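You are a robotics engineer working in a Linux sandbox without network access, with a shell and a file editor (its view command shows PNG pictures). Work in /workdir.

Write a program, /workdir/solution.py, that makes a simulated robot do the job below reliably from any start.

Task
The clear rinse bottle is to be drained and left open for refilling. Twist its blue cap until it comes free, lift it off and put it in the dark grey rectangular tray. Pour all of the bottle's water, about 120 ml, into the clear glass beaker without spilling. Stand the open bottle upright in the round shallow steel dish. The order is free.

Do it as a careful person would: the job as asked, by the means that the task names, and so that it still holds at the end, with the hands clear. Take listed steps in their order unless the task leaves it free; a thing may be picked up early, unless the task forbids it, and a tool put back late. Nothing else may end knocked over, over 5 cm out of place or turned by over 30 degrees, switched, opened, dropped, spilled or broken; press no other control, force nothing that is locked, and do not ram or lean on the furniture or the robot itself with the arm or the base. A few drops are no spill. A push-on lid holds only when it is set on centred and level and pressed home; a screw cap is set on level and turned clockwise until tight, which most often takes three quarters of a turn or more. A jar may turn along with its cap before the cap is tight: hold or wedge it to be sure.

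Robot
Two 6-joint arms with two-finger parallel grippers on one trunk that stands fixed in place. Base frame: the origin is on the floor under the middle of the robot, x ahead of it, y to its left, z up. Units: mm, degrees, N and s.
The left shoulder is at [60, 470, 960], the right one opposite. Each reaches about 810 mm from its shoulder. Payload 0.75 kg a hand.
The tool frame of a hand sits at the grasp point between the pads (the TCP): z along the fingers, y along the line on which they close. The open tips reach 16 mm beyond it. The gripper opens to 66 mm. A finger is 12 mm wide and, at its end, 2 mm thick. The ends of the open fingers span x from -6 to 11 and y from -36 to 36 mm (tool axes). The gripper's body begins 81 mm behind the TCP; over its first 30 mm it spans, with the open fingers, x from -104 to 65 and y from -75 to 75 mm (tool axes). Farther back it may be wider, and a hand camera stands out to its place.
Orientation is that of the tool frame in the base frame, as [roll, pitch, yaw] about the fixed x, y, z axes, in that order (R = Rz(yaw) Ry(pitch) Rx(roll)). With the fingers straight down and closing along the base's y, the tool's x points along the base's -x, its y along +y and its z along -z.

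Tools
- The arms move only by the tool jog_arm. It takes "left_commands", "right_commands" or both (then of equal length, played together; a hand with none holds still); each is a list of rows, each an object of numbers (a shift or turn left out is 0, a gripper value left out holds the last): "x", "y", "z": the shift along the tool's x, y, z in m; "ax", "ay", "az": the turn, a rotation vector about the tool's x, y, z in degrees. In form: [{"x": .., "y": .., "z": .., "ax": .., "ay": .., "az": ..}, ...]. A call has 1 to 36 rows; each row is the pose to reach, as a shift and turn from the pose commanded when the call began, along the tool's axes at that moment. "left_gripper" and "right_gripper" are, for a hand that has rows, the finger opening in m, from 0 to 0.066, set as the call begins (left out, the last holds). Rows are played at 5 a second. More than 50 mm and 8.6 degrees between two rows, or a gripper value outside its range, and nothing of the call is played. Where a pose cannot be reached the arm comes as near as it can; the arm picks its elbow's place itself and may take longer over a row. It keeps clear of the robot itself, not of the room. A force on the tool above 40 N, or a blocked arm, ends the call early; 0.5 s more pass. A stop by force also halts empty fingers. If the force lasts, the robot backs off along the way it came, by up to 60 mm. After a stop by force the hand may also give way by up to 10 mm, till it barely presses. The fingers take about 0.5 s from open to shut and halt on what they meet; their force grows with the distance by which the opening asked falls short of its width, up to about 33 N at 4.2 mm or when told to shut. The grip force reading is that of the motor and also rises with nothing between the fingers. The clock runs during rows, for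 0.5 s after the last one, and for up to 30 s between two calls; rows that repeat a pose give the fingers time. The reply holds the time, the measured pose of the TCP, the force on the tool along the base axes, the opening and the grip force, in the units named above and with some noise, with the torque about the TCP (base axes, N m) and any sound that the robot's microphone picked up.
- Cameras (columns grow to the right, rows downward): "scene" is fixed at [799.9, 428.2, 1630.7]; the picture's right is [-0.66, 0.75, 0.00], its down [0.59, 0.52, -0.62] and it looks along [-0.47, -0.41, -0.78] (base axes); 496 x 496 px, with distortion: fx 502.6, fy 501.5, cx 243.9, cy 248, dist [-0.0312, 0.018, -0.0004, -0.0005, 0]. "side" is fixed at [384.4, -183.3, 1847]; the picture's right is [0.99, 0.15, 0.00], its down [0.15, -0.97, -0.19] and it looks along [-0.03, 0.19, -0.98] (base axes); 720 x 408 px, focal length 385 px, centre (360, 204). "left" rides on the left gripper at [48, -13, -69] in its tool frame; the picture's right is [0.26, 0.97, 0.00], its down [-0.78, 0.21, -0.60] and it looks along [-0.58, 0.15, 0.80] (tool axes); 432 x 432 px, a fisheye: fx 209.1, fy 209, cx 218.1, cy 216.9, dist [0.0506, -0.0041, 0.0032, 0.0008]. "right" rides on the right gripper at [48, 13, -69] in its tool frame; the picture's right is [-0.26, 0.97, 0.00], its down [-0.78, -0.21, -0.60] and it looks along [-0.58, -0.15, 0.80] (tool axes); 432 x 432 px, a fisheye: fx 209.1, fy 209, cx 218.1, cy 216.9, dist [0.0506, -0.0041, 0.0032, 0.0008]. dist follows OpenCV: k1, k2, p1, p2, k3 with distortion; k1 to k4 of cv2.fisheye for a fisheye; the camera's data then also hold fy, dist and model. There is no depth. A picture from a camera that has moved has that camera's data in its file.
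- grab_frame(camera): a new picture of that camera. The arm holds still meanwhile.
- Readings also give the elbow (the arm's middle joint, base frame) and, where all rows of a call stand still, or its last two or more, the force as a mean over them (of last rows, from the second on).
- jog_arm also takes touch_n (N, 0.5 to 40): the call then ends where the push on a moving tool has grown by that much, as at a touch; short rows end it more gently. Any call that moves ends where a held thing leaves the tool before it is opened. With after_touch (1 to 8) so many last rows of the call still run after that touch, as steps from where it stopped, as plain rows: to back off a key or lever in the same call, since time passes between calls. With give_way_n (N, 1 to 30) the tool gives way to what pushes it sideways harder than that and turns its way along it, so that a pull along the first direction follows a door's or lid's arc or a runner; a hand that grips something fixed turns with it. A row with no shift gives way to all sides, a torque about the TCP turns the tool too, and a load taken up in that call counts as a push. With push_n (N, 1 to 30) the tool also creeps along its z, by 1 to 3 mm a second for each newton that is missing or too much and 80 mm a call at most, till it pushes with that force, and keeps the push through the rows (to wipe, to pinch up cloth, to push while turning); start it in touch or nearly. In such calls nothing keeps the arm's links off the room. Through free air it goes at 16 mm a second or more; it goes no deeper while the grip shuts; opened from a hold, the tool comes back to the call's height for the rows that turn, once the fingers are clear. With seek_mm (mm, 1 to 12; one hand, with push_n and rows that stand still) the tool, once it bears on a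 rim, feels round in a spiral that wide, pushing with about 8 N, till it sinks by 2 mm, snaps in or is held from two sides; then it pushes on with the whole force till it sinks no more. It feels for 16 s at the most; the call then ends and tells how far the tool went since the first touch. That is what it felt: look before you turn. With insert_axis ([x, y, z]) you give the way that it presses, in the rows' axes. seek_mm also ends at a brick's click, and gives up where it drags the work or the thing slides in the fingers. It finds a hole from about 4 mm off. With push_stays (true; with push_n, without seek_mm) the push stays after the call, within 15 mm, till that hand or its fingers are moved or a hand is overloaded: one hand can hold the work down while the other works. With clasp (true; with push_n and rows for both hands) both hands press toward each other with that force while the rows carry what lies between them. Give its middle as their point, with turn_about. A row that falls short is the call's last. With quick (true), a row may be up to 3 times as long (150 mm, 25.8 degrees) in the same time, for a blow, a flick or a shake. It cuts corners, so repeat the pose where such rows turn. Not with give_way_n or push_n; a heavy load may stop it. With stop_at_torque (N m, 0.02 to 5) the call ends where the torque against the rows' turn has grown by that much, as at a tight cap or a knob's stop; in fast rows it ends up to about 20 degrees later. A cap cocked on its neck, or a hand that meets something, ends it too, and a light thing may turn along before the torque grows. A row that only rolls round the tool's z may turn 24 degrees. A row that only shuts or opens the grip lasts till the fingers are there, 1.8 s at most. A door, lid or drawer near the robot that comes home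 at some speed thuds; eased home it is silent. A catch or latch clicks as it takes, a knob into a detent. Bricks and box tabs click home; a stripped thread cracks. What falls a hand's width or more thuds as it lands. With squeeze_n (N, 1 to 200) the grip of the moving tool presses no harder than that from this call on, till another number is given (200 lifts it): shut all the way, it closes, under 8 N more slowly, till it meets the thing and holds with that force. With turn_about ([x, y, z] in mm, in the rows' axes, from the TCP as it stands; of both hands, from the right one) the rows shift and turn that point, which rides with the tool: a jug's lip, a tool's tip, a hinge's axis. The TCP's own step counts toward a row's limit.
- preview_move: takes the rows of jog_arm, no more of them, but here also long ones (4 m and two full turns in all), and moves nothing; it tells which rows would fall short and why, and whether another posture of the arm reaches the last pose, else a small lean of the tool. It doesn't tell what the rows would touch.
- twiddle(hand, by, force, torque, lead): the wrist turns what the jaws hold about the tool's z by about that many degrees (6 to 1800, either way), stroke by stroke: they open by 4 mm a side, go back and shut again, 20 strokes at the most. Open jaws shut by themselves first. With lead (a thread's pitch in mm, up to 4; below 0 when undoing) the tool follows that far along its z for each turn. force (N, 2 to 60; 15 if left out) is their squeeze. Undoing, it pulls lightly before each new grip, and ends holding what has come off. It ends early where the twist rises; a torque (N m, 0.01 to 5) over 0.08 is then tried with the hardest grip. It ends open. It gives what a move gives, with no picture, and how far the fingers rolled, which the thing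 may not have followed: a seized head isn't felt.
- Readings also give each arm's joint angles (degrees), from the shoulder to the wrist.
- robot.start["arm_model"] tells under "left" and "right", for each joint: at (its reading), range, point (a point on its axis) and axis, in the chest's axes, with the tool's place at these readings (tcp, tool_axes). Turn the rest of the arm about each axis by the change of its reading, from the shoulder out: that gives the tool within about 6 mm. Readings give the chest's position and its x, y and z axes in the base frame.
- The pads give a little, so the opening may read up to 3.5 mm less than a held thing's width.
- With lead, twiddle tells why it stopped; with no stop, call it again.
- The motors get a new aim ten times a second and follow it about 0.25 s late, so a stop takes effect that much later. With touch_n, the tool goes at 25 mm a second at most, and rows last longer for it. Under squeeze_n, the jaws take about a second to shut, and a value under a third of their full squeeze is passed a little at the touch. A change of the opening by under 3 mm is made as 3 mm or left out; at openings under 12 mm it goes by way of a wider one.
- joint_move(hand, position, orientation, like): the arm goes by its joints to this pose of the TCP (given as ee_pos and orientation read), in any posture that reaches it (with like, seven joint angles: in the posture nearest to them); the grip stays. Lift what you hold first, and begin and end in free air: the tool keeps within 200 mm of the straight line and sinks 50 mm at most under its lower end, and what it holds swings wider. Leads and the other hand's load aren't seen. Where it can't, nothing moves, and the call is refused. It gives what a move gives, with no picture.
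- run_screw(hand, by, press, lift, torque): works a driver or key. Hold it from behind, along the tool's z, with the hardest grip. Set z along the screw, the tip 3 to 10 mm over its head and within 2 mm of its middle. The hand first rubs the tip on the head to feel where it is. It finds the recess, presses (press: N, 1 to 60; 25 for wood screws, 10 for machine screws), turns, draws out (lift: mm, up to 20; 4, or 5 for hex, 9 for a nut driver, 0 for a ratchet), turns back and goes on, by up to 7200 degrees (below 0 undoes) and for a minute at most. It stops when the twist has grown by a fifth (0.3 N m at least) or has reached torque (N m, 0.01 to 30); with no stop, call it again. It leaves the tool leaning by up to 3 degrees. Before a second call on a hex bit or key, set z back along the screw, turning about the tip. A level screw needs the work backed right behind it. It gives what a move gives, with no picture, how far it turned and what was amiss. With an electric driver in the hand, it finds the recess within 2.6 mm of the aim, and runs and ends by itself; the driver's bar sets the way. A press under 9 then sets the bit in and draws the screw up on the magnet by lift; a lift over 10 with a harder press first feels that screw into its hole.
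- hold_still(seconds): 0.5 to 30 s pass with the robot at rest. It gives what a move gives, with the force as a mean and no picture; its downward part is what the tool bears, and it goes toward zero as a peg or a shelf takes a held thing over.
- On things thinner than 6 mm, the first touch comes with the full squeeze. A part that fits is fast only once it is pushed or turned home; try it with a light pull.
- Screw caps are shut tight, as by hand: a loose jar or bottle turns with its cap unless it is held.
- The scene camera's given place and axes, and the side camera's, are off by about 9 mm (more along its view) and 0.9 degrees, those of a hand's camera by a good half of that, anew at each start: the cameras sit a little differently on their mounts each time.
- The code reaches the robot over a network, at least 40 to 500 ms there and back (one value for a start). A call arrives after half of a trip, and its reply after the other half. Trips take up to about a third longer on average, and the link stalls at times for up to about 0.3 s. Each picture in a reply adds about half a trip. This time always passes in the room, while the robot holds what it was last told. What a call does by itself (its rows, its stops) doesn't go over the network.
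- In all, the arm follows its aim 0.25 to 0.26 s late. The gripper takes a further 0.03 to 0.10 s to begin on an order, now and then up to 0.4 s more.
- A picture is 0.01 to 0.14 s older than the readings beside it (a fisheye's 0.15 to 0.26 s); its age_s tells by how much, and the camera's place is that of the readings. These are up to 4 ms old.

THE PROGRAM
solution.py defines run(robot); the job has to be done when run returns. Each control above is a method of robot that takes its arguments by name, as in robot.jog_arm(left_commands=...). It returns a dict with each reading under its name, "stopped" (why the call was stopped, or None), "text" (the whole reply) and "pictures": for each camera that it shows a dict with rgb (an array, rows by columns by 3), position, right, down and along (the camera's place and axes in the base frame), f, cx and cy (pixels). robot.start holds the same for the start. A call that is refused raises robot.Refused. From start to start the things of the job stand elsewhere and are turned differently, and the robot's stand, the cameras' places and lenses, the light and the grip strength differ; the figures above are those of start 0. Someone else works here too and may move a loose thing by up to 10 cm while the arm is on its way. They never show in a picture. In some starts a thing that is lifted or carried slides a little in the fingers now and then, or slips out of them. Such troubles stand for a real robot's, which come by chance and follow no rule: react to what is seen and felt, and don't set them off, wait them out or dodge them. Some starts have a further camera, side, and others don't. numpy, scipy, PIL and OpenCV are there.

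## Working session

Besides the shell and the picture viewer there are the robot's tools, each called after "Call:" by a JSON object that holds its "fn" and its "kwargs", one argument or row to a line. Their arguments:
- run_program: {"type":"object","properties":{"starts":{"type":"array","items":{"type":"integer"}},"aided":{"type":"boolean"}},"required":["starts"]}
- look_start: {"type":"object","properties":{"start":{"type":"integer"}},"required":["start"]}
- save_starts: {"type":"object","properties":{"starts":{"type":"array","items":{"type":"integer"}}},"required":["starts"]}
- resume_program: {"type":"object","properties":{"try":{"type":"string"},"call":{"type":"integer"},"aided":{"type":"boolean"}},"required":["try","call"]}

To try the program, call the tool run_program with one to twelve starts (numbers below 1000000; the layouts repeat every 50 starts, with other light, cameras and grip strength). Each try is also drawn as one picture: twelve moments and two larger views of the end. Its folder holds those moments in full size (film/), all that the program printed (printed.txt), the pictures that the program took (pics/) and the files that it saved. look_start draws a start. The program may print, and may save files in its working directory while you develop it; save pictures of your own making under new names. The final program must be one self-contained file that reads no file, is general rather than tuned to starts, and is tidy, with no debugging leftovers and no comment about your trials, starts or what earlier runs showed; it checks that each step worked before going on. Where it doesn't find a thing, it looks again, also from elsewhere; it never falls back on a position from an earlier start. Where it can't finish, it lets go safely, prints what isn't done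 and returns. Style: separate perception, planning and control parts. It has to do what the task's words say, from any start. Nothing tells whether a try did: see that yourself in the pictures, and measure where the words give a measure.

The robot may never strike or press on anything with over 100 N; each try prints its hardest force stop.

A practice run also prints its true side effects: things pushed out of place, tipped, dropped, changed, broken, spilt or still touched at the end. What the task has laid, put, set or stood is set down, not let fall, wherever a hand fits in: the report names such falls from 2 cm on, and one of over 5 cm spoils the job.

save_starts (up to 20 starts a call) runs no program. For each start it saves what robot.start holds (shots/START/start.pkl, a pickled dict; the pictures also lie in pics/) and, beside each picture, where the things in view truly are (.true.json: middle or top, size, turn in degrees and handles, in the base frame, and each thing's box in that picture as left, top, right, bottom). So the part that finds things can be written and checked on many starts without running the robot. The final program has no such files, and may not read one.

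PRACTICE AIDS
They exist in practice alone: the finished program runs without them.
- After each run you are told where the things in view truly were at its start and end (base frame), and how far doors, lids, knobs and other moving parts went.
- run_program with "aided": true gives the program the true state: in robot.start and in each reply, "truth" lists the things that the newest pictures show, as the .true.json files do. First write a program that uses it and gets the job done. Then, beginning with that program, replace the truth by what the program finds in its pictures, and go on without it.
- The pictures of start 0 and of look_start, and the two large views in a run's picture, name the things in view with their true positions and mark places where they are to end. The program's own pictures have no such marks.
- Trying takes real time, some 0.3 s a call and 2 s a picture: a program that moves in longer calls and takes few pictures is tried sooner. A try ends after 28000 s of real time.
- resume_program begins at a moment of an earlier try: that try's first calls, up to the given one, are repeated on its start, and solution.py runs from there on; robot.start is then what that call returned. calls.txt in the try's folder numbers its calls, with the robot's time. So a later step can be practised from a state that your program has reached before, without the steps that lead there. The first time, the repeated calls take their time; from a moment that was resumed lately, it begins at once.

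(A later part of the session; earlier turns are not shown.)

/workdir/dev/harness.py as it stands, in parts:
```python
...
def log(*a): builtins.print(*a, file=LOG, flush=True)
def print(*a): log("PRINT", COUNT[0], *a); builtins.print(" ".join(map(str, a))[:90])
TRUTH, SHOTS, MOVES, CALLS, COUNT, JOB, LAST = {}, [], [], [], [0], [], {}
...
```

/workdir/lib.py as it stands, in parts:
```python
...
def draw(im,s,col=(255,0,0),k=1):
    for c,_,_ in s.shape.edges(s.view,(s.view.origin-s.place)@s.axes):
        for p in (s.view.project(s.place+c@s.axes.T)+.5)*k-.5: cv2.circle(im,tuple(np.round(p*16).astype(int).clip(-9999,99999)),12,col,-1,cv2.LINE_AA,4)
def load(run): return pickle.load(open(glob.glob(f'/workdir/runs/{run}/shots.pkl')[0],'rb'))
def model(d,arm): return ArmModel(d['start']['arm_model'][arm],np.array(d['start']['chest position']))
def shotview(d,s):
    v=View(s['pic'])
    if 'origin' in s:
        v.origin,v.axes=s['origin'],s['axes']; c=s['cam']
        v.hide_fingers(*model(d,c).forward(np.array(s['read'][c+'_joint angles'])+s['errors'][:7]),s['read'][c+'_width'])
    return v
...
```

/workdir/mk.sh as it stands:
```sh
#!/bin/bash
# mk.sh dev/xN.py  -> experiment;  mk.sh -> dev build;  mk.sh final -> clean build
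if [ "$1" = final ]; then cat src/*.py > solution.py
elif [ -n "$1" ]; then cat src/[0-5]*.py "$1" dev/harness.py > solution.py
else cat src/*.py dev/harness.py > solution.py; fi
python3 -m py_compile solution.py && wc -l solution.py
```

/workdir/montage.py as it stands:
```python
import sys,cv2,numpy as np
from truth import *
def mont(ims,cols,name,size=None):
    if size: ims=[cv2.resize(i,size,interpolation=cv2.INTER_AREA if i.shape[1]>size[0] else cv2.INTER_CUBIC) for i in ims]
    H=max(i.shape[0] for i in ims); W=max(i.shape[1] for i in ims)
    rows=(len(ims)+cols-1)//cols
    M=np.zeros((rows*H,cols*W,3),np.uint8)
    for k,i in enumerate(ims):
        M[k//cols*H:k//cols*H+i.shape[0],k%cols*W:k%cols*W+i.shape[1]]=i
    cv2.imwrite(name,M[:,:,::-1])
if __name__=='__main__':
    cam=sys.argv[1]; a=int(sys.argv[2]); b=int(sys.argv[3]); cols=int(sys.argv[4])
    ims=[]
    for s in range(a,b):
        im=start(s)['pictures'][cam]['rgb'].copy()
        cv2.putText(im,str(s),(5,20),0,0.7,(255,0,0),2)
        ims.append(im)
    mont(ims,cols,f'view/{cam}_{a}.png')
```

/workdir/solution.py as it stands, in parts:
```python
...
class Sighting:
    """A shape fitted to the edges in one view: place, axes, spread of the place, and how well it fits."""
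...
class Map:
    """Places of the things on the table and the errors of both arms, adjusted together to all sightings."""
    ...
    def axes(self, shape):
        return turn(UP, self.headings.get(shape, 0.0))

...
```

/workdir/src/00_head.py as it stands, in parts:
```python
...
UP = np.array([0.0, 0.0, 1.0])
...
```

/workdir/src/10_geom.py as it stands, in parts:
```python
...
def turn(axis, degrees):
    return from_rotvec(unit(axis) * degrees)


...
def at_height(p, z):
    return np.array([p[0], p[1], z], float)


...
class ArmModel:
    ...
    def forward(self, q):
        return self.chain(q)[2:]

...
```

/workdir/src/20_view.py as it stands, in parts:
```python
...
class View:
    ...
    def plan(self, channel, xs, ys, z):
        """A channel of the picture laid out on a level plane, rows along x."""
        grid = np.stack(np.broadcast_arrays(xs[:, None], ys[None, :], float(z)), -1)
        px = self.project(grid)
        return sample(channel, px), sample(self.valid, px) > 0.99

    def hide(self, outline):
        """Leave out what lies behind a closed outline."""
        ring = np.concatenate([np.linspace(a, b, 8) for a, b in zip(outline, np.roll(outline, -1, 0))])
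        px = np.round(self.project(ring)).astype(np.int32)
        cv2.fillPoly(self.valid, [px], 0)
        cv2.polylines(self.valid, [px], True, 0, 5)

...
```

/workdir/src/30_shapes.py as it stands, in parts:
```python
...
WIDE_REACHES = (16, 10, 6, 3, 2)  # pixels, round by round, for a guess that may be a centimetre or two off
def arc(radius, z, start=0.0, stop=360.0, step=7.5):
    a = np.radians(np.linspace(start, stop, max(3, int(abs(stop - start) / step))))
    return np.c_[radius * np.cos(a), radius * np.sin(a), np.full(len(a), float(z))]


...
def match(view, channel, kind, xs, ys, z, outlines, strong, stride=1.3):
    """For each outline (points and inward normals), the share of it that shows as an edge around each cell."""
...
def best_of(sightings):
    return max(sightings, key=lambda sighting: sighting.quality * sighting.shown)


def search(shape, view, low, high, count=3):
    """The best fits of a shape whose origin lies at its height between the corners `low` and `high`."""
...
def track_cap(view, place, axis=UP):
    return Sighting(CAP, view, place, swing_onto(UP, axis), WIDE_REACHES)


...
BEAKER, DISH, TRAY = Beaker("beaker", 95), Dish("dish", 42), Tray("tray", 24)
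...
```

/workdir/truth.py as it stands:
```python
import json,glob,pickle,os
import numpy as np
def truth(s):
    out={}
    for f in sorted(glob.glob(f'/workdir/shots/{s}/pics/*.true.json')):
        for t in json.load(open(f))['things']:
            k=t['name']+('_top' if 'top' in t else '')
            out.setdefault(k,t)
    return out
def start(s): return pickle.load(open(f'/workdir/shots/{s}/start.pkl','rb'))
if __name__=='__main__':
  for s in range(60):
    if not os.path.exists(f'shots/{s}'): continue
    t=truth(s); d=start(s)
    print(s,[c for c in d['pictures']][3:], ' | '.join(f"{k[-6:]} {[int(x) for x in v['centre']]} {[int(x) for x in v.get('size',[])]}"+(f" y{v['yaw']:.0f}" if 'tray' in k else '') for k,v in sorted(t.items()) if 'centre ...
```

View /workdir/runs/033_start136/film.png

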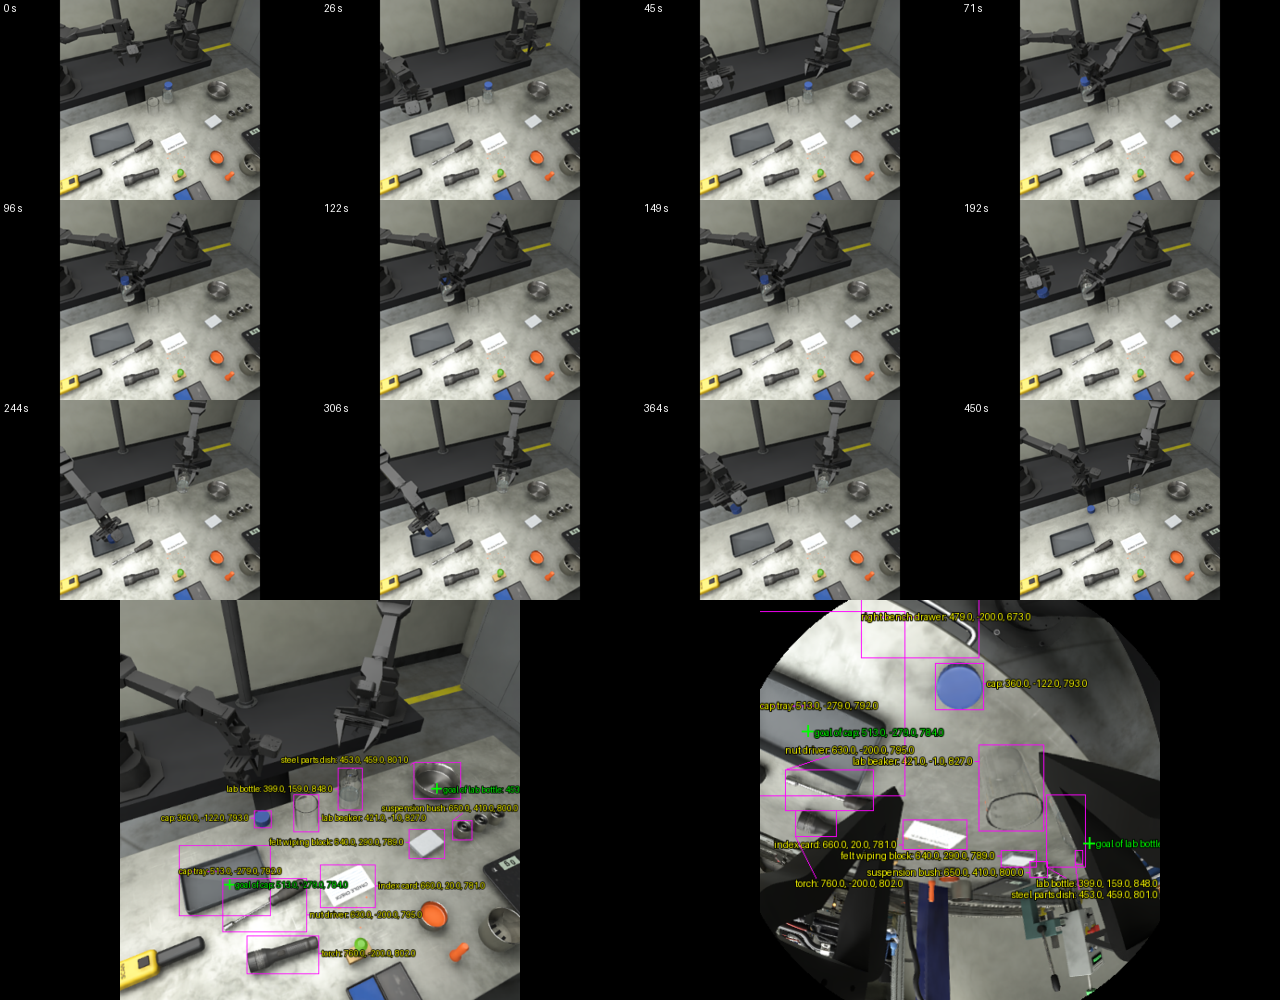

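```bash
cd /workdir && python3 - <<'EOF'
import cv2
from montage import mont
ims=[cv2.imread(f'runs/033_start136/pics/{n}_right.png')[...,::-1].copy() for n in ('102','105','109','129')]
mont([cv2.resize(i,(520,520)) for i in ims],2,'view/a.png')
EOF
cat runs/033_start136/pics/109_right.json | tr -d ' \n' | cut -c1-600; echo; cat t_dbg.py
```

```text
{"position":[457.3,-294.1,875.2],"right":[-0.1526,0.9877,0.0334],"down":[0.7778,0.0992,0.6206],"along":[0.6096,0.1206,-0.7834],"f":209.1,"cx":218.1,"cy":216.9,"fy":209.0,"dist":[0.0506,-0.0041,0.0032,0.0008],"model":"fisheye","age_s":0.207}

from lib import *
import sys
run=sys.argv[1]; shape=globals()[sys.argv[2]]; d=load(run); ims=[]
TN={'held cap': 'cap', 'capped bottle': 'cap', 'bottle in the dish': 'lab bottle', 'loose cap': 'cap', 'open bottle': 'lab bottle', 'beaker': 'lab beaker', 'dish': 'steel parts dish', 'tray': 'cap tray'}
for n in map(int,sys.argv[3:]):
    s=[s for s in d['shots'] if s['n']==n][0]; v=shotview(d,s); c=np.array(s['truth'][TN[shape.name]]['centre'],float)
    if s['cam']=='right' and 35<s['read']['right_width']<52:
        p,R=model(d,'right').forward(np.array(s['read']['right_joint angles'])+s['errors'][:7]); cap=track_cap(v,p+R@[2,0,9],-R[:,2])
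        for z in (-13,0,13): v.hide(cap.place+arc(24,z,step=30)@cap.axes.T)
    f=search(shape,v,c[:2]-125,c[:2]+125)
    xs,ys=(np.arange(a,b,CELL) for a,b in zip(c[:2]-125,c[:2]+125))
    print(n,'score',shape.scores(v,xs,ys,shape.z)[0].max(),'cam',v.origin-c,[(x.place-at_height(c,shape.z),round(x.quality,2),round(x.shown,2)) for x in f])
    im=cv2.resize(v.rgb,None,fx=2,fy=2).copy()
    for x,col in zip(f,((255,0,0),(0,255,0),(255,255,0))): draw(im,x,col,2)
    ims.append(im[:500,100:800])
mont(ims,2,'view/a.png')
```

View /workdir/view/a.png

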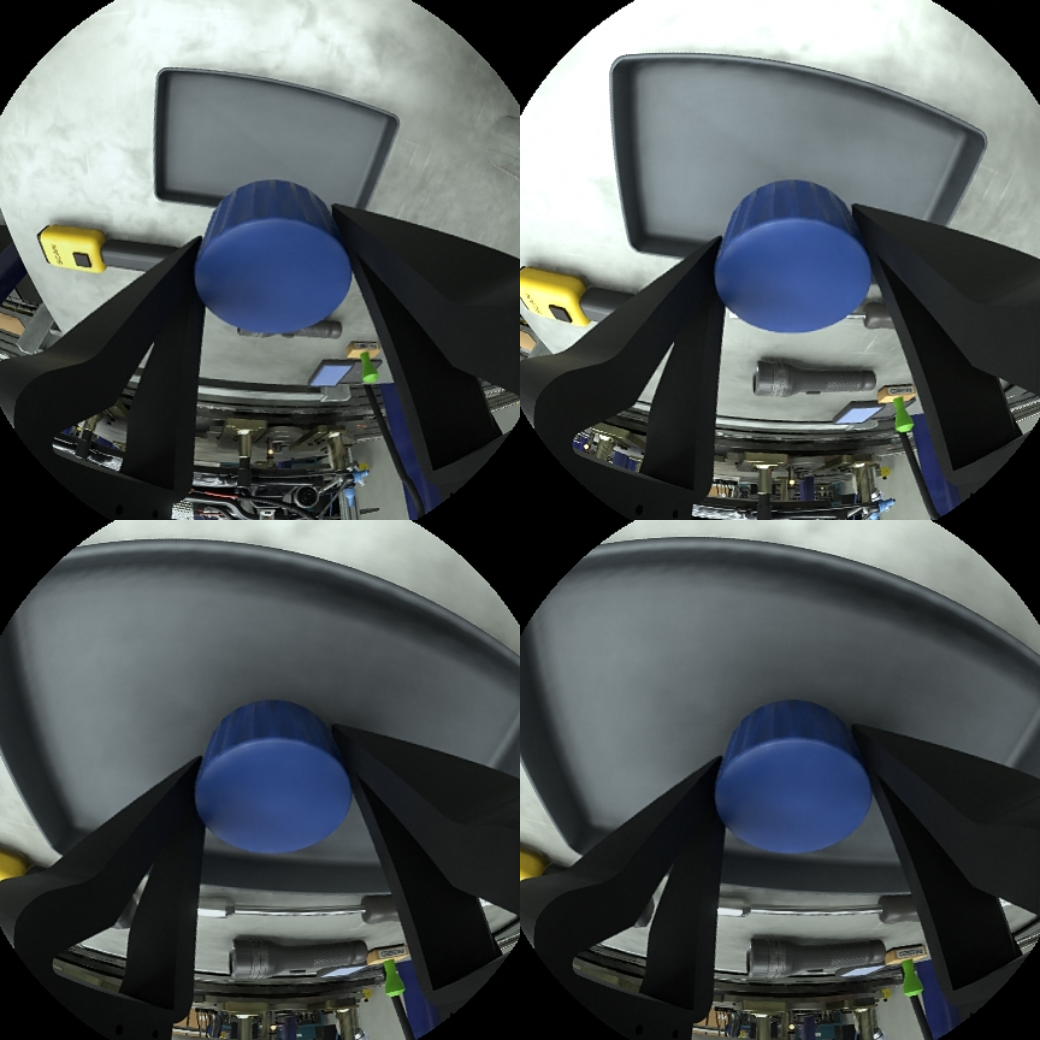

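```bash
cd /workdir && cp solution.py old/final_v1.py && cat >> dev/harness.py <<'EOF'
_confirms = Map.confirms
def _confirmed(self, view, shape):
    seen = Sighting(shape, view, self[shape], self.axes(shape), (12, 8, 5, 3)); r = _confirms(self, view, shape)
    SHOTS[-1].update(expected=self[shape], expected_axes=self.axes(shape))
    log("  confirm", COUNT[0], shape.name, seen.place - self[shape], "q%.2f shown%.2f" % (seen.quality, seen.shown), r); return r
Map.confirms = _confirmed
EOF
./mk.sh; grep -h "confirm tray" runs/0[23]*/log.txt | sed 's/  */ /g' | sort -t q -k2 | awk 'NR<=25' | cut -c1-80; grep -h "confirm tray" runs/0[23]*/log.txt | wc -l
```

```text
1834 solution.py
 confirm tray [2.8 6.7 1.4] q0.88 shown0.35
 confirm tray [1.5 4.3 3.7] q0.88 shown0.52
 confirm tray [ 3.2 -1.4 -0.2] q0.90 shown0.46
 confirm tray [-2.6 1.5 0.9] q0.91 shown0.50
 confirm tray [9.5 0.4 4.4] q0.91 shown0.50
 confirm tray [-1.9 2.4 1.7] q0.92 shown0.52
 confirm tray [-2.1 0.4 0.7] q0.92 shown0.54
 confirm tray [-1.5 1.2 0.9] q0.92 shown0.57
 confirm tray [0.9 4.8 2.3] q0.94 shown0.37
 confirm tray [2.8 1.2 0.4] q0.94 shown0.39
 confirm tray [-2.3 2.2 1.3] q0.95 shown0.43
 confirm tray [-2.6 1.7 1.3] q0.95 shown0.43
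 confirm tray [ 4.6 -3.8 -1. ] q0.95 shown0.46
 confirm tray [-1.4 -3.6 0.9] q0.95 shown0.46
 confirm tray [-2.2 2.1 0.6] q0.96 shown0.50
 confirm tray [1.1 3.3 2.4] q0.96 shown0.50
 confirm tray [-4.2 0.7 2.2] q0.96 shown0.52
 confirm tray [0.7 0.9 1.9] q1.00 shown0.30
 confirm tray [-2.1 -4.2 2.2] q1.00 shown0.33
 confirm tray [ 0.1 2.5 -0.2] q1.00 shown0.35
 confirm tray [-0.1 -2.3 -0.2] q1.00 shown0.35
 confirm tray [-0.3 -0.8 0.6] q1.00 shown0.37
 confirm tray [-1.4 2.3 1.8] q1.00 shown0.37
 confirm tray [3.5 0.7 1.4] q1.00 shown0.37
 confirm tray [ 5. 0.8 -0.3] q1.00 shown0.41
45
```

Call:
{"fn": "run_program", "kwargs": {
  "starts": [136],
  "aided": true
}}

```text
start 136: the program ran to its end; ended at 459 s after 217 calls; force stops 0; side effects: none; picture: runs/034_start136/film.png
truly, at the start (base frame, mm): lab bottle middle [370.0, 123.0, 848.0], turned -103.0 degrees; cap middle [370.0, 123.0, 909.0], turned -103.0 degrees; cap tray top [513.0, -279.0, 784.0], turned -91.0 degrees; lab beaker middle [421.0, -1.0, 827.0], turned 90.0 degrees; nut dish top [453.0, 459.0, 794.0], turned -52.0 degrees; cap tray middle [513.0, -279.0, 792.0], turned -91.0 degrees
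truly, at the end (base frame, mm): lab bottle middle [401.0, 158.0, 848.0], turned -93.0 degrees; cap middle [360.0, -121.0, 793.0], turned -88.0 degrees; cap tray top [513.0, -279.0, 784.0], turned -91.0 degrees; lab beaker middle [421.0, -1.0, 827.0], turned 90.0 degrees; nut dish top [453.0, 459.0, 794.0], turned -52.0 degrees; cap tray middle [513.0, -279.0, 792.0], turned -91.0 degrees; right bench drawer middle [479.0, -200.0, 673.0], slid to 0.0 (shut 0.0, open 340.0); nut driver middle [630.0, -200.0, 795.0], turned -82.0 degrees; felt wiping block middle [640.0, 290.0, 789.0], turned -80.0 degrees; index card middle [660.0, 20.0, 781.0], turned -87.0 degrees; steel parts dish middle [453.0, 459.0, 801.0], turned -52.0 degrees; suspension bush middle [650.0, 410.0, 800.0], turned -90.0 degrees; torch middle [760.0, -200.0, 802.0], turned -96.0 degrees; left bench drawer middle [479.0, 400.0, 673.0], slid to 0.0 (shut 0.0, open 340.0)
truly, parts that move: scan button slides from 0 (shut) to 3 (open) mm: -0 at the start, -0 to -0 on the way, -0 at the end; right bench drawer slides from 0 (shut) to 340 (open) mm: 0 at the start, 0 to 0 on the way, 0 at the end; left bench drawer slides from 0 (shut) to 340 (open) mm: 0 at the start, 0 to 0 on the way, 0 at the end; parts scale tare button slides from 0 (shut) to 2 (open) mm: -0 at the start, -0 to -0 on the way, -0 at the end
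stow_cap: the tray is not where it was
stow_cap: the tray is not where it was
stow_cap: the tray is not where it was
stow_cap: the tray is not where it was
stow_cap: the tray is not where it was
stow_cap: the tray is not where it was
stow_cap: the tray is not where it was
Not done: put the cap in the tray; pour the water into the beaker; stand the open bottle i
```

```bash
cd /workdir && grep "confirm\|seen.*tray" runs/034_start136/log.txt | sed 's/  */ /g' | cut -c1-150 | head -16; grep -h "confirm " runs/0[23]*/log.txt | grep -v "tray\|blue" | sed 's/  */ /g' | sort | cut -c1-80 | head -40;  grep -h "confirm blue" runs/0[23]*/log.txt | sort | uniq -c | head
```

```text
 seen 10 tray [ 506.3 -266.8 804. ] q1.00 shown0.87 sur 0.0 inf NEW -> [ 506.3 -266.8 804. ] err [-6.7 12.2]
 seen 15 tray [ 501.2 -283.7 802.8] q1.00 shown1.00 sur 0.4 0.6 -> [ 500.6 -283.6 804. ] err [-12.4 -4.6]
 seen 19 tray [ 495. -291. 808.6] q0.89 shown1.00 sur 1.1 1.7 -> [ 495.8 -289.4 804.2] err [-17.2 -10.4]
 seen 78 tray [ 503.4 -286.5 805.8] q1.00 shown0.72 sur 0.6 2.1 -> [ 500.9 -288.5 804.1] err [-12.1 -9.5]
 seen 80 tray [ 506.7 -286.3 805.9] q1.00 shown0.61 sur 0.8 2.2 -> [ 504. -287.6 804.2] err [-9. -8.6]
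 confirm 84 tray [ 5.5 20.3 12.1] q0.94 shown0.37 False
 seen 95 tray [ 506. -287.2 805.3] q0.97 shown0.72 sur 0.4 0.8 -> [ 504.9 -287.4 804.2] err [-8.1 -8.4]
 seen 97 tray [ 507.4 -283.7 805.3] q0.86 shown0.63 sur 0.5 1.7 -> [ 505.8 -286.7 804.2] err [-7.2 -7.7]
 confirm 101 tray [ 4. 20.7 11.7] q0.88 shown0.35 False
 seen 112 tray [ 506.2 -287.3 805.2] q1.00 shown0.72 sur 0.3 0.4 -> [ 505.9 -286.7 804.2] err [-7.1 -7.7]
 seen 114 tray [ 504.9 -284.8 805.3] q0.86 shown0.63 sur 0.4 1.0 -> [ 505.8 -286.4 804.2] err [-7.2 -7.4]
 confirm 118 tray [ 4.3 16. 11.6] q0.94 shown0.35 False
 seen 129 tray [ 505.6 -287.2 804.8] q1.00 shown0.72 sur 0.2 0.4 -> [ 505.8 -286.5 804.2] err [-7.2 -7.5]
 seen 131 tray [ 506.6 -287.5 804.9] q0.86 shown0.63 sur 0.3 0.6 -> [ 506. -286.6 804.3] err [-7. -7.6]
 confirm 135 tray [ 3.8 20.8 11.1] q0.88 shown0.35 False
 seen 146 tray [ 506. -286.7 804.5] q1.00 shown0.72 sur 0.1 0.1 -> [ 506. -286.6 804.3] err [-7. -7.6]
 confirm beaker [ 0. -1.6 1.7] q0.95 shown0.79
 confirm beaker [-0.1 1.1 0.9] q0.89 shown0.79
 confirm beaker [-0.2 -0.2 0.7] q1.00 shown0.81
 confirm beaker [-0.2 0.6 0.4] q0.90 shown0.83
 confirm beaker [-0.3 -0.7 1.5] q0.74 shown0.79
 confirm beaker [-0.7 -0.4 -0.5] q0.90 shown0.83
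 confirm beaker [-0.7 0.1 1.2] q0.74 shown0.81
 confirm beaker [-1.1 0.3 0.9] q0.82 shown0.79
 confirm beaker [-2. -0.5 1.5] q0.82 shown0.81
 confirm beaker [0.1 0.3 0.7] q1.00 shown0.79
 confirm beaker [0.2 1.3 0.7] q1.00 shown0.79
 confirm beaker [1.1 1.3 2.2] q1.00 shown0.79
 confirm capped bottle [ 0. -0.6 0.1] q0.38 shown0.64
 confirm capped bottle [ 0.1 -0.6 1.2] q0.71 shown1.00
 confirm capped bottle [ 0.1 0.2 -0.4] q0.74 shown1.00
 confirm capped bottle [ 0.2 -0.1 0. ] q0.78 shown1.00
 confirm capped bottle [ 0.2 -0.2 -1. ] q0.36 shown0.66
 confirm capped bottle [ 0.2 -1.5 0.9] q0.37 shown0.66
 confirm capped bottle [ 0.3 -0.1 1.2] q0.70 shown1.00
 confirm capped bottle [ 0.3 0.5 -0.4] q0.82 shown1.00
 confirm capped bottle [ 0.4 0. -0.6] q0.79 shown1.00
 confirm capped bottle [ 0.5 -0.7 -0.1] q0.70 shown1.00
 confirm capped bottle [ 0.6 -0.3 0.6] q0.47 shown0.66
 confirm capped bottle [ 0.7 -0.9 0.4] q0.73 shown1.00
 confirm capped bottle [ 0.9 -0.6 0.2] q0.36 shown0.64
 confirm capped bottle [ 0.9 -0.7 0.5] q0.73 shown1.00
 confirm capped bottle [ 1. -1.1 0.8] q0.39 shown0.64
 confirm capped bottle [ 1.1 -0.3 1. ] q0.76 shown1.00
 confirm capped bottle [ 1.1 0. -0.5] q0.73 shown1.00
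 confirm capped bottle [ 1.2 -0.5 0. ] q0.73 shown1.00
 confirm capped bottle [ 1.2 -0.5 0.2] q0.75 shown1.00
 confirm capped bottle [ 1.2 -0.6 0.5] q0.76 shown1.00
 confirm capped bottle [ 1.2 -0.7 0.2] q0.73 shown1.00
 confirm capped bottle [ 1.3 -1.8 1.9] q0.72 shown1.00
 confirm capped bottle [ 1.6 -0.5 -0.1] q0.78 shown1.00
 confirm capped bottle [ 1.8 -1. 1.1] q0.73 shown1.00
 confirm capped bottle [ 1.9 -1.4 1.1] q0.76 shown1.00
 confirm capped bottle [ 2.1 -1.7 1.1] q0.44 shown0.71
 confirm capped bottle [ 3.1 -1. 1.3] q0.35 shown0.71
 confirm capped bottle [ 3.3 -2.2 0.7] q0.50 shown0.73
      1   confirm blue 0.7916666666666666
      1   confirm blue 0.8333333333333334
      1   confirm blue 0.875
      1   confirm blue 0.9166666666666666
      3   confirm blue 0.9583333333333334
     44   confirm blue 1.0
```

```bash
cd /workdir && python3 - <<'EOF'
import glob,re,collections,numpy as np
D=collections.defaultdict(list)
for f in sorted(glob.glob('runs/02[89]_*/log.txt')+glob.glob('runs/03*_*/log.txt')):
    step='';k=0
    for l in open(f):
        if l.startswith('STEP'): step=l.split()[1];k=0
        m=re.match(r"\s+seen (\d+) ([a-z ]+) \[.*q([\d.]+) shown([\d.]+) sur ([\d.]+)",l)
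        if m: D[step,m[2]].append((float(m[3]),float(m[4]),float(m[5]),f[5:16],m[1]))
        m=re.match(r"\s+refit ([a-z ]+) q([\d.]+)",l)
        if m: D[step,'refit '+m[1]].append((float(m[2]),1,0,f[5:16],0))
        m=re.match(r"\s+rim .* mouth q([\d.]+)",l)
        if m: D[step,'mouthq'].append((float(m[1]),1,0,f[5:16],0))
for k,v in sorted(D.items()):
    a=np.array([x[:3] for x in v])
    print(k,len(v),'q',np.sort(a[:,0])[:5],'shown',np.sort(a[:,1])[:4],'high',np.sort(a[:,2])[-4:])
EOF
```

```text
('move_beaker', 'beaker') 10 q [0.81 0.81 0.88 0.89 0.9 ] shown [0.9  0.92 0.92 0.98] high [0.6 0.7 0.8 1.6]
('pour', 'beaker') 85 q [0.71 0.73 0.73 0.74 0.74] shown [1. 1. 1. 1.] high [1.2 1.3 1.3 2.4]
('pour', 'mouthq') 78 q [0.68 0.69 0.7  0.75 0.75] shown [1. 1. 1. 1.] high [0. 0. 0. 0.]
('pour', 'refit open bottle') 76 q [0.7  0.75 0.75 0.76 0.77] shown [1. 1. 1. 1.] high [0. 0. 0. 0.]
('recover', 'lying bottle') 7 q [0.58 0.6  0.62 0.65 0.66] shown [0.79 0.8  0.8  0.98] high [0.1 0.2 0.3 0.6]
('return_beaker', 'beaker') 1 q [0.88] shown [1.] high [0.4]
('shift_bottle', 'beaker') 2 q [0.73 0.74] shown [1. 1.] high [0.7 0.8]
('shift_bottle', 'capped bottle') 18 q [0.86 0.93 0.95 0.95 0.95] shown [1. 1. 1. 1.] high [0.5 0.6 0.7 0.9]
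('shift_bottle', 'lying bottle') 6 q [0.66 0.72 0.72 0.79 0.83] shown [1. 1. 1. 1.] high [0.2 0.2 0.4 0.8]
('stand_bottle', 'bottle in the dish') 26 q [0.82 0.83 0.88 0.88 0.88] shown [1. 1. 1. 1.] high [0.5 0.6 0.7 0.8]
('stand_bottle', 'dish') 26 q [0.57 0.62 0.64 0.68 0.68] shown [1. 1. 1. 1.] high [0.5 0.6 0.7 0.8]
('stow_cap', 'loose cap') 27 q [1. 1. 1. 1. 1.] shown [1. 1. 1. 1.] high [2.6 2.6 2.8 3.2]
('stow_cap', 'tray') 95 q [0.68 0.83 0.86 0.86 0.86] shown [0.5  0.52 0.54 0.59] high [1.3 1.4 1.5 1.8]
('survey', 'beaker') 116 q [0.66 0.74 0.78 0.78 0.79] shown [0.77 0.79 0.79 0.81] high [1.3 1.3 1.4 2.6]
('survey', 'capped bottle') 131 q [0.83 0.83 0.88 0.88 0.89] shown [0.66 0.66 0.68 0.69] high [1.2 1.2 1.5 1.6]
('survey', 'dish') 66 q [0.61 0.64 0.65 0.65 0.66] shown [0.78 0.85 0.88 1.  ] high [1.1 1.1 1.1 1.3]
('survey', 'lying bottle') 5 q [0.55 0.63 0.64 0.72 0.75] shown [0.79 0.98 1.   1.  ] high [0.4 0.8 1.2 1.8]
('survey', 'tray') 94 q [0.68 0.84 0.85 0.87 0.88] shown [0.46 0.46 0.48 0.5 ] high [1.2 1.4 1.4 2.1]
('take_bottle', 'beaker') 20 q [0.64 0.65 0.68 0.71 0.73] shown [1. 1. 1. 1.] high [0.7 0.8 0.9 1.1]
('take_bottle', 'capped bottle') 140 q [0.66 0.66 0.68 0.68 0.68] shown [0.69 0.73 0.88 1.  ] high [1.  1.1 1.1 2.3]
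('take_bottle', 'lying bottle') 2 q [0.72 0.73] shown [1. 1.] high [0.  0.2]
('take_bottle', 'open bottle') 15 q [0.77 0.77 0.77 0.77 0.79] shown [1. 1. 1. 1.] high [0.9 1.2 1.8 2.6]
('unscrew', 'refit capped bottle') 58 q [0.93 0.93 0.95 0.95 0.95] shown [1. 1. 1. 1.] high [0. 0. 0. 0.]
```

```bash
cd /workdir && grep -h "seen .* loose cap" runs/02[89]_*/log.txt runs/03*_*/log.txt | sed 's/  */ /g' | awk '{print}' | sed 's/-> .*err/err/' | cut -c1-110 | sort -k12 | tail -30; grep -h "seen .* tray" runs/03*_*/log.txt | sed 's/  */ /g' | grep "q0.[67]" | cut -c1-120; cat lib.py | head -40
```

```text
 seen 84 loose cap [ 389.5 -352.6 800.2] q1.00 shown1.00 sur 1.0 1.1 err [ 3.3 -2.5]
 seen 87 loose cap [ 380.5 -329.1 801.3] q1.00 shown1.00 sur 1.2 1.3 err [ 0.6 -1.9]
 seen 94 loose cap [ 310.6 -217.8 801.8] q1.00 shown1.00 sur 1.3 1.3 err [-9.2 -1.1]
 seen 90 loose cap [ 396.9 -344.8 802.1] q1.00 shown1.00 sur 1.3 1.4 err [2. 0.2]
 seen 92 loose cap [ 332.8 -278.3 802.7] q1.00 shown1.00 sur 1.4 1.5 err [-3.7 1.2]
 seen 119 loose cap [ 357.6 -368. 802.6] q1.00 shown1.00 sur 1.4 1.5 err [1. 2.]
 seen 88 loose cap [ 404.8 -365.1 802.6] q1.00 shown1.00 sur 1.5 1.5 err [6.3 2. ]
 seen 89 loose cap [ 484.5 -352.1 802.3] q1.00 shown1.00 sur 1.5 1.5 err [9.8 3.9]
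 seen 85 loose cap [ 321.3 -296.5 803.5] q1.00 shown1.00 sur 1.6 1.7 err [-3. -1.9]
 seen 88 loose cap [ 380.5 -246.3 803.6] q1.00 shown1.00 sur 1.6 1.7 err [-3. -2.7]
 seen 85 loose cap [ 392.3 -425.2 803.8] q1.00 shown1.00 sur 1.6 1.7 err [2.7 3.7]
 seen 146 loose cap [ 370.8 -342.1 803.6] q1.00 shown1.00 sur 1.7 1.7 err [ 3.5 -2.9]
 seen 93 loose cap [ 384.6 -346.9 803.3] q1.00 shown1.00 sur 1.7 1.7 err [4.2 1.1]
 seen 91 loose cap [ 421.4 -227. 803.7] q1.00 shown1.00 sur 1.7 1.8 err [-6.2 6.3]
 seen 88 loose cap [ 347.7 -374.8 803.9] q1.00 shown1.00 sur 1.7 1.8 err [3.2 2.4]
 seen 92 loose cap [ 340.3 -273.2 804.1] q1.00 shown1.00 sur 1.7 1.8 err [5.8 1.4]
 seen 116 loose cap [ 368.8 -366. 804.1] q1.00 shown1.00 sur 1.7 1.8 err [9.5 1. ]
 seen 103 loose cap [ 435. -203.5 804.5] q1.00 shown1.00 sur 1.8 1.8 err [ 4.5 -3.8]
 seen 120 loose cap [ 325.2 -316. 806.6] q1.00 shown1.00 sur 2.3 2.4 err [-2.8 0.5]
 seen 85 loose cap [ 350.6 -385.3 806.6] q1.00 shown1.00 sur 2.3 2.4 err [-7.5 -3.2]
 seen 95 loose cap [ 505.1 -289.6 809.1] q1.00 shown1.00 sur 2.6 2.7 err [-3.6 -7.4]
 seen 92 loose cap [ 400.9 -327.6 810.4] q1.00 shown1.00 sur 3.2 3.3 err [-3.6 -0.4]
 seen 136 loose cap [ 357.9 -369.3 803. ] q1.00 shown1.00 sur 1.5 1.6 err [1.4 0.7]
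 seen 90 loose cap [ 369. -341.8 803. ] q1.00 shown1.00 sur 1.6 1.6 err [ 0.6 -2.6]
 seen 87 loose cap [ 436.2 -377.3 803. ] q1.00 shown1.00 sur 1.6 1.6 err [4.4 5.6]
 seen 93 loose cap [ 326.1 -316.8 808. ] q1.00 shown1.00 sur 2.6 2.7 err [-1.6 0.7]
 seen 91 loose cap [ 407.6 -432.2 809. ] q1.00 shown1.00 sur 2.8 2.9 err [-27.7 10.3]
 seen 15 tray [ 362.7 -443.4 822.8] q0.68 shown0.54 sur 0.0 3.5 -> [ 375. -457.5 803.9] err [-68. -16.5]
 seen 78 tray [ 381.4 -218.7 801.4] q0.68 shown0.67 sur 0.7 1.8 -> [ 422. -227.2 804. ] err [-6. 6.8]
import glob,pickle,time,sys
for f in sorted(glob.glob('/workdir/src/[01234]*.py')): exec(compile(open(f).read(),f,'exec'))
from montage import mont
np.set_printoptions(precision=1,suppress=True,linewidth=200)
def rpy(r): return Rotation.from_euler('xyz',r,degrees=True).as_matrix()
def draw(im,s,col=(255,0,0),k=1):
    for c,_,_ in s.shape.edges(s.view,(s.view.origin-s.place)@s.axes):
        for p in (s.view.project(s.place+c@s.axes.T)+.5)*k-.5: cv2.circle(im,tuple(np.round(p*16).astype(int).clip(-9999,99999)),12,col,-1,cv2.LINE_AA,4)
def load(run): return pickle.load(open(glob.glob(f'/workdir/runs/{run}/shots.pkl')[0],'rb'))
def model(d,arm): return ArmModel(d['start']['arm_model'][arm],np.array(d['start']['chest position']))
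def shotview(d,s):
    v=View(s['pic'])
    if 'origin' in s:
        v.origin,v.axes=s['origin'],s['axes']; c=s['cam']
        v.hide_fingers(*model(d,c).forward(np.array(s['read'][c+'_joint angles'])+s['errors'][:7]),s['read'][c+'_width'])
    return v
def crop(v,point,sights,w=110,k=3,text=''):
    im=cv2.resize(v.rgb,None,fx=k,fy=k,interpolation=cv2.INTER_CUBIC).copy()
    for s,col in sights: draw(im,s,col,k)
    x,y=((v.project(point)-w/2).clip(0,np.array(v.rgb.shape[1::-1])-w)*k).astype(int); im=im[y:y+w*k,x:x+w*k].copy()
    cv2.putText(im,text,(3,14),0,0.45,(255,255,0),1); return im
def log(*a): print(*a[1:],end=' ')
```

```bash
cd /workdir && f=$(grep -l "err \[-68" runs/03*_*/log.txt); echo $f; grep "  seen\|refit\|LIP\|END\|STEP" $f | sed 's/  */ /g' | cut -c1-150; grep -l "seen 78 tray \[ 381.4" runs/03*_*/log.txt
```

```text
runs/030_start88/log.txt
STEP survey 0 0.0
 seen 7 capped bottle [407.3 73.5 909.6] q0.83 shown1.00 sur 0.0 inf NEW -> [407.3 73.5 909.5] err [ 1.3 -8.5]
 seen 7 dish [497.6 308.3 816.7] q0.73 shown1.00 sur 1.1 inf NEW -> [496.1 308.1 821.9] err [9.1 4.1]
 seen 9 capped bottle [388.7 79.4 910.6] q1.00 shown1.00 sur 0.7 1.4 -> [389.3 79.3 909.5] err [-16.7 -2.7]
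 seen 10 tray [ 447.3 -447.7 804.6] q1.00 shown0.89 sur 0.4 inf NEW -> [ 447.4 -447.8 804. ] err [ 4.4 -6.8]
 seen 12 dish [471.8 306.5 826.7] q0.76 shown1.00 sur 0.9 1.3 -> [469.7 305.3 822. ] err [-17.3 1.3]
 seen 15 tray [ 362.7 -443.4 822.8] q0.68 shown0.54 sur 0.0 3.5 -> [ 375. -457.5 803.9] err [-68. -16.5]
 seen 17 beaker [493.4 -77.5 868. ] q0.96 shown1.00 sur 2.6 inf NEW -> [490.2 -80.5 874.8] err [-52.8 2.5]
 seen 19 beaker [512.5 -84.9 871.8] q0.90 shown1.00 sur 1.3 3.7 -> [509.6 -86.5 874.7] err [-33.4 -3.5]
 seen 21 tray [ 395.4 -435.3 811.6] q0.98 shown1.00 sur 2.1 2.9 -> [ 397.7 -435.8 804.5] err [-45.3 5.2]
STEP take_bottle 22 28.1
 seen 24 capped bottle [392.9 75.3 907.9] q0.89 shown1.00 sur 0.5 1.0 -> [391.2 75.9 909.4] err [-14.8 -6.1]
 seen 29 capped bottle [401.3 88.6 908.2] q0.88 shown1.00 sur 0.2 4.1 -> [398. 90. 909.1] err [-8. 8.]
 seen 31 capped bottle [402.4 88.7 910.3] q0.85 shown1.00 sur 0.5 2.2 -> [399.8 89.2 909.1] err [-6.2 7.2]
STEP unscrew 39 57.6
 refit capped bottle q0.95 miss [ -6.8 -40.3 9.1] left over [-1.3 -1.2 0.3] mouth [-54.3 -0. -31.8] slid 0.0
 refit capped bottle q1.00 miss [0.9 2.3 2. ] left over [0.3 1.1 0.1] mouth [-53.8 0. -30.8] slid 0.0
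STEP stow_cap 77 153.7
 seen 79 tray [ 406.4 -426.2 808.5] q0.87 shown0.65 sur 1.4 2.6 -> [ 404.4 -428.6 804.5] err [-38.6 12.4]
 seen 81 tray [ 420.6 -428.9 807.9] q1.00 shown0.54 sur 1.3 4.3 -> [ 413.8 -430.3 804.5] err [-29.2 10.7]
 seen 91 tray [ 415. -429.5 810. ] q1.00 shown0.93 sur 1.8 1.9 -> [ 414.8 -430.3 804.7] err [-28.2 10.7]
 seen 91 loose cap [ 407.6 -432.2 809. ] q1.00 shown1.00 sur 2.8 2.9 -> [ 409.3 -432.7 795.3] err [-27.7 10.3]
STEP pour 92 182.1
 seen 96 beaker [513.3 -76.9 871.5] q0.92 shown1.00 sur 1.3 1.7 -> [513.1 -78.1 874.2] err [-29.9 4.9]
STEP move_beaker 96 191.9
 seen 98 beaker [518.4 -80. 875.9] q0.92 shown1.00 sur 0.8 1.5 -> [518.2 -79. 874.5] err [-24.8 4. ]
 seen 120 beaker [484.5 -47.7 879. ] q0.92 shown1.00 sur 1.6 1.7 -> [486.2 -46.3 875.5] err [-28.8 6.7]
STEP pour 121 237.2
 LIP 125 tilt 51 54 fwd/side/up [-23.4 -20. 116.3] mouth err [-19.5 -13. 6.8]
 seen 125 beaker [492.3 -48.7 872.5] q0.88 shown1.00 sur 1.3 3.5 -> [492.3 -46.7 875.2] err [-22.7 6.3]
 refit open bottle q0.98 miss [ 16.9 -7.1 -11.8] left over [ 2.5 -2.1 -0. ] mouth [-51.5 -0. -32.2] slid 0.0
 LIP 127 tilt 62 64 fwd/side/up [-15.7 -1.4 49.7] mouth err [-9.1 -1.7 4.1]
 seen 127 beaker [505.8 -54.2 875.2] q0.88 shown1.00 sur 0.0 2.3 -> [506.6 -51. 875.3] err [-8.4 2. ]
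 refit open bottle q0.90 miss [ 3.3 -4.7 2.8] left over [ 2.9 -3. 1.7] mouth [-51.6 -0. -31.5] slid 0.0
 LIP 129 tilt 67 69 fwd/side/up [-14.1 -0.8 45.7] mouth err [-6.9 -1.2 3.5]
 seen 129 beaker [506.5 -54.5 875.9] q0.82 shown1.00 sur 0.2 1.8 -> [507.4 -51.8 875.4] err [-7.6 1.2]
 refit open bottle q0.77 miss [ 5.3 -4.3 3.5] left over [ 4.7 -3.3 2.5] mouth [-51.6 -0. -30.9] slid 0.0
 LIP 132 tilt 91 93 fwd/side/up [-10.4 -4.9 26.2] mouth err [-4.9 0.2 5.1]
 LIP 136 tilt 135 136 fwd/side/up [-6.8 -7.3 17.4] mouth err [-4. -0. 7.1]
STEP stand_bottle 142 304.4
 seen 159 bottle in the dish [478.4 319.2 933.5] q0.98 shown1.00 sur 0.8 inf NEW -> [479.3 319.2 930.1] err [-9.7 4.2]
 seen 159 dish [475.9 307.8 822.5] q0.62 shown1.00 sur 0.1 1.1 -> [477.2 311.2 822. ] err [-9.8 7.2]
STEP return_beaker 159 338.9
END 160 cap-tray [-6. -2. 5.] bottle-dish [ 2. 11. 61.] tilt 0
runs/031_start92/log.txt
```

```bash
cd /workdir && export OMP_NUM_THREADS=1 && cat > t_tray.py <<'EOF'
from lib import *
ims=[]
for run,n in (('030_start88',15),('031_start92',78)):
    d=load(run); s=[s for s in d['shots'] if s['n']==n][0]; v=shotview(d,s); t=s['truth']['cap tray']; c=at_height(t['centre'],TRAY.z)
    if 35<s['read']['right_width']<52:
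        p,R=model(d,'right').forward(np.array(s['read']['right_joint angles'])+s['errors'][:7]); cap=track_cap(v,p+R@[2,0,9],-R[:,2])
        for z in (-13,0,13): v.hide(cap.place+arc(24,z,step=30)@cap.axes.T)
    f=search(TRAY,v,c[:2]-125,c[:2]+125); print(t)
    g=Sighting(TRAY,v,c,turn(UP,t.get('yaw',t.get('turn',0))),WIDE_REACHES)
    print([(x.place-c,round(x.quality,2),round(x.shown,2)) for x in f+[g]])
    im=cv2.resize(v.rgb,None,fx=1.5,fy=1.5).copy()
    draw(im,best_of(f),(255,0,0),1.5); draw(im,g,(0,255,0),1.5); ims.append(im)
mont(ims,2,'view/a.png')
EOF
python3 t_tray.py
```

```text
{'name': 'cap tray', 'centre': [443.0, -441.0, 792.0], 'size': [220.0, 130.0, 25.0], 'yaw': -91.0, 'tilt': 0, 'foot_top_z': [780.0, 805.0]}
[(array([6.1, 7.1, 1.6]), np.float64(1.0), np.float64(0.52)), (array([-35.3,  51.5,  -1.9]), np.float64(0.68), np.float64(0.54)), (array([ 7.2, 49.1,  1.8]), np.float64(0.55), np.float64(0.65)), (array([6. , 7.1, 1.6]), np.float64(1.0), np.float64(0.52))]
{'name': 'cap tray', 'centre': [428.0, -234.0, 792.0], 'size': [220.0, 130.0, 25.0], 'yaw': 167.0, 'tilt': 0, 'foot_top_z': [780.0, 805.0]}
[(array([-19.6,   9.8,  -2.8]), np.float64(0.78), np.float64(0.72)), (array([-46.8,  15.3,  -2.9]), np.float64(0.68), np.float64(0.67)), (array([12. ,  3.4, -2.6]), np.float64(0.68), np.float64(0.67)), (array([-7. ,  7.5, -1.6]), np.float64(1.0), np.float64(0.7))]
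```

View /workdir/view/a.png

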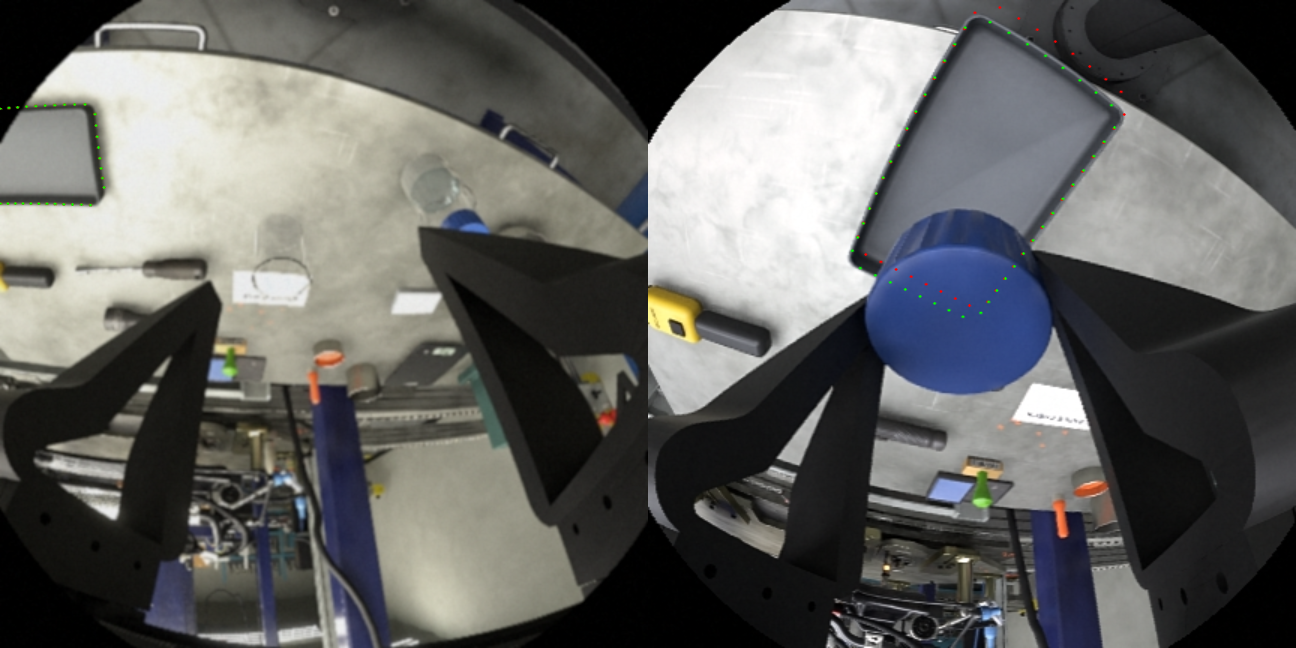

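```bash
cd /workdir && export OMP_NUM_THREADS=1 && cat > t_edge.py <<'EOF'
from lib import *
import json
ims=[]
rows=[]
for k in range(50):
    t=json.load(open(glob.glob(f'shots/{k}/**/*scene.true.json',recursive=True)[0]))
    t=t if isinstance(t,list) else t.get('things',t)
    g={x['name']:x for x in t}
    c=lambda n: np.array(g[n].get('centre',g[n].get('top')))[:2] if n in g else np.full(2,np.nan)
    rows.append(np.r_[k,c('nut driver'),c('lab bottle'),c('lab beaker'),c('steel parts dish'),c('cap tray')])
rows=np.array(rows)
for off in (530,580,630):
    r=rows[abs(rows[:,1]-off)<5]; print(off,len(r),'min x',np.nanmin(r[:,[3,5,7,9]],0),'max x',np.nanmax(r[:,[3,5,7,9]],0), 'starts',r[:4,0])
for run,n in (('030_start88',15),('031_start92',78)):
    d=load(run); s=[s for s in d['shots'] if s['n']==n][0]; v=shotview(d,s)
    xs,ys=np.arange(150,750,1.0),np.arange(-450,300,1.0); im,_=v.plan(v.rgb,xs,ys,780); im=im.copy()
    for x in range(200,750,50): cv2.line(im,(0,x-150),(40,x-150),(255,0,0),1); cv2.putText(im,str(x),(42,x-146),0,0.4,(255,0,0),1)
    ims.append(im[:450])
mont(ims,1,'view/a.png')
EOF
python3 t_edge.py
```

```text
530 10 min x [299. 277. 287. 309.] max x [437. 463. 389. 392.] starts [11. 13. 28. 33.]
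580 9 min x [338. 334. 361. 327.] max x [513. 510. 463. 434.] starts [5. 6. 7. 9.]
630 3 min x [401. 407. 389. 441.] max x [476. 533. 402. 470.] starts [ 2. 17. 18.]
```

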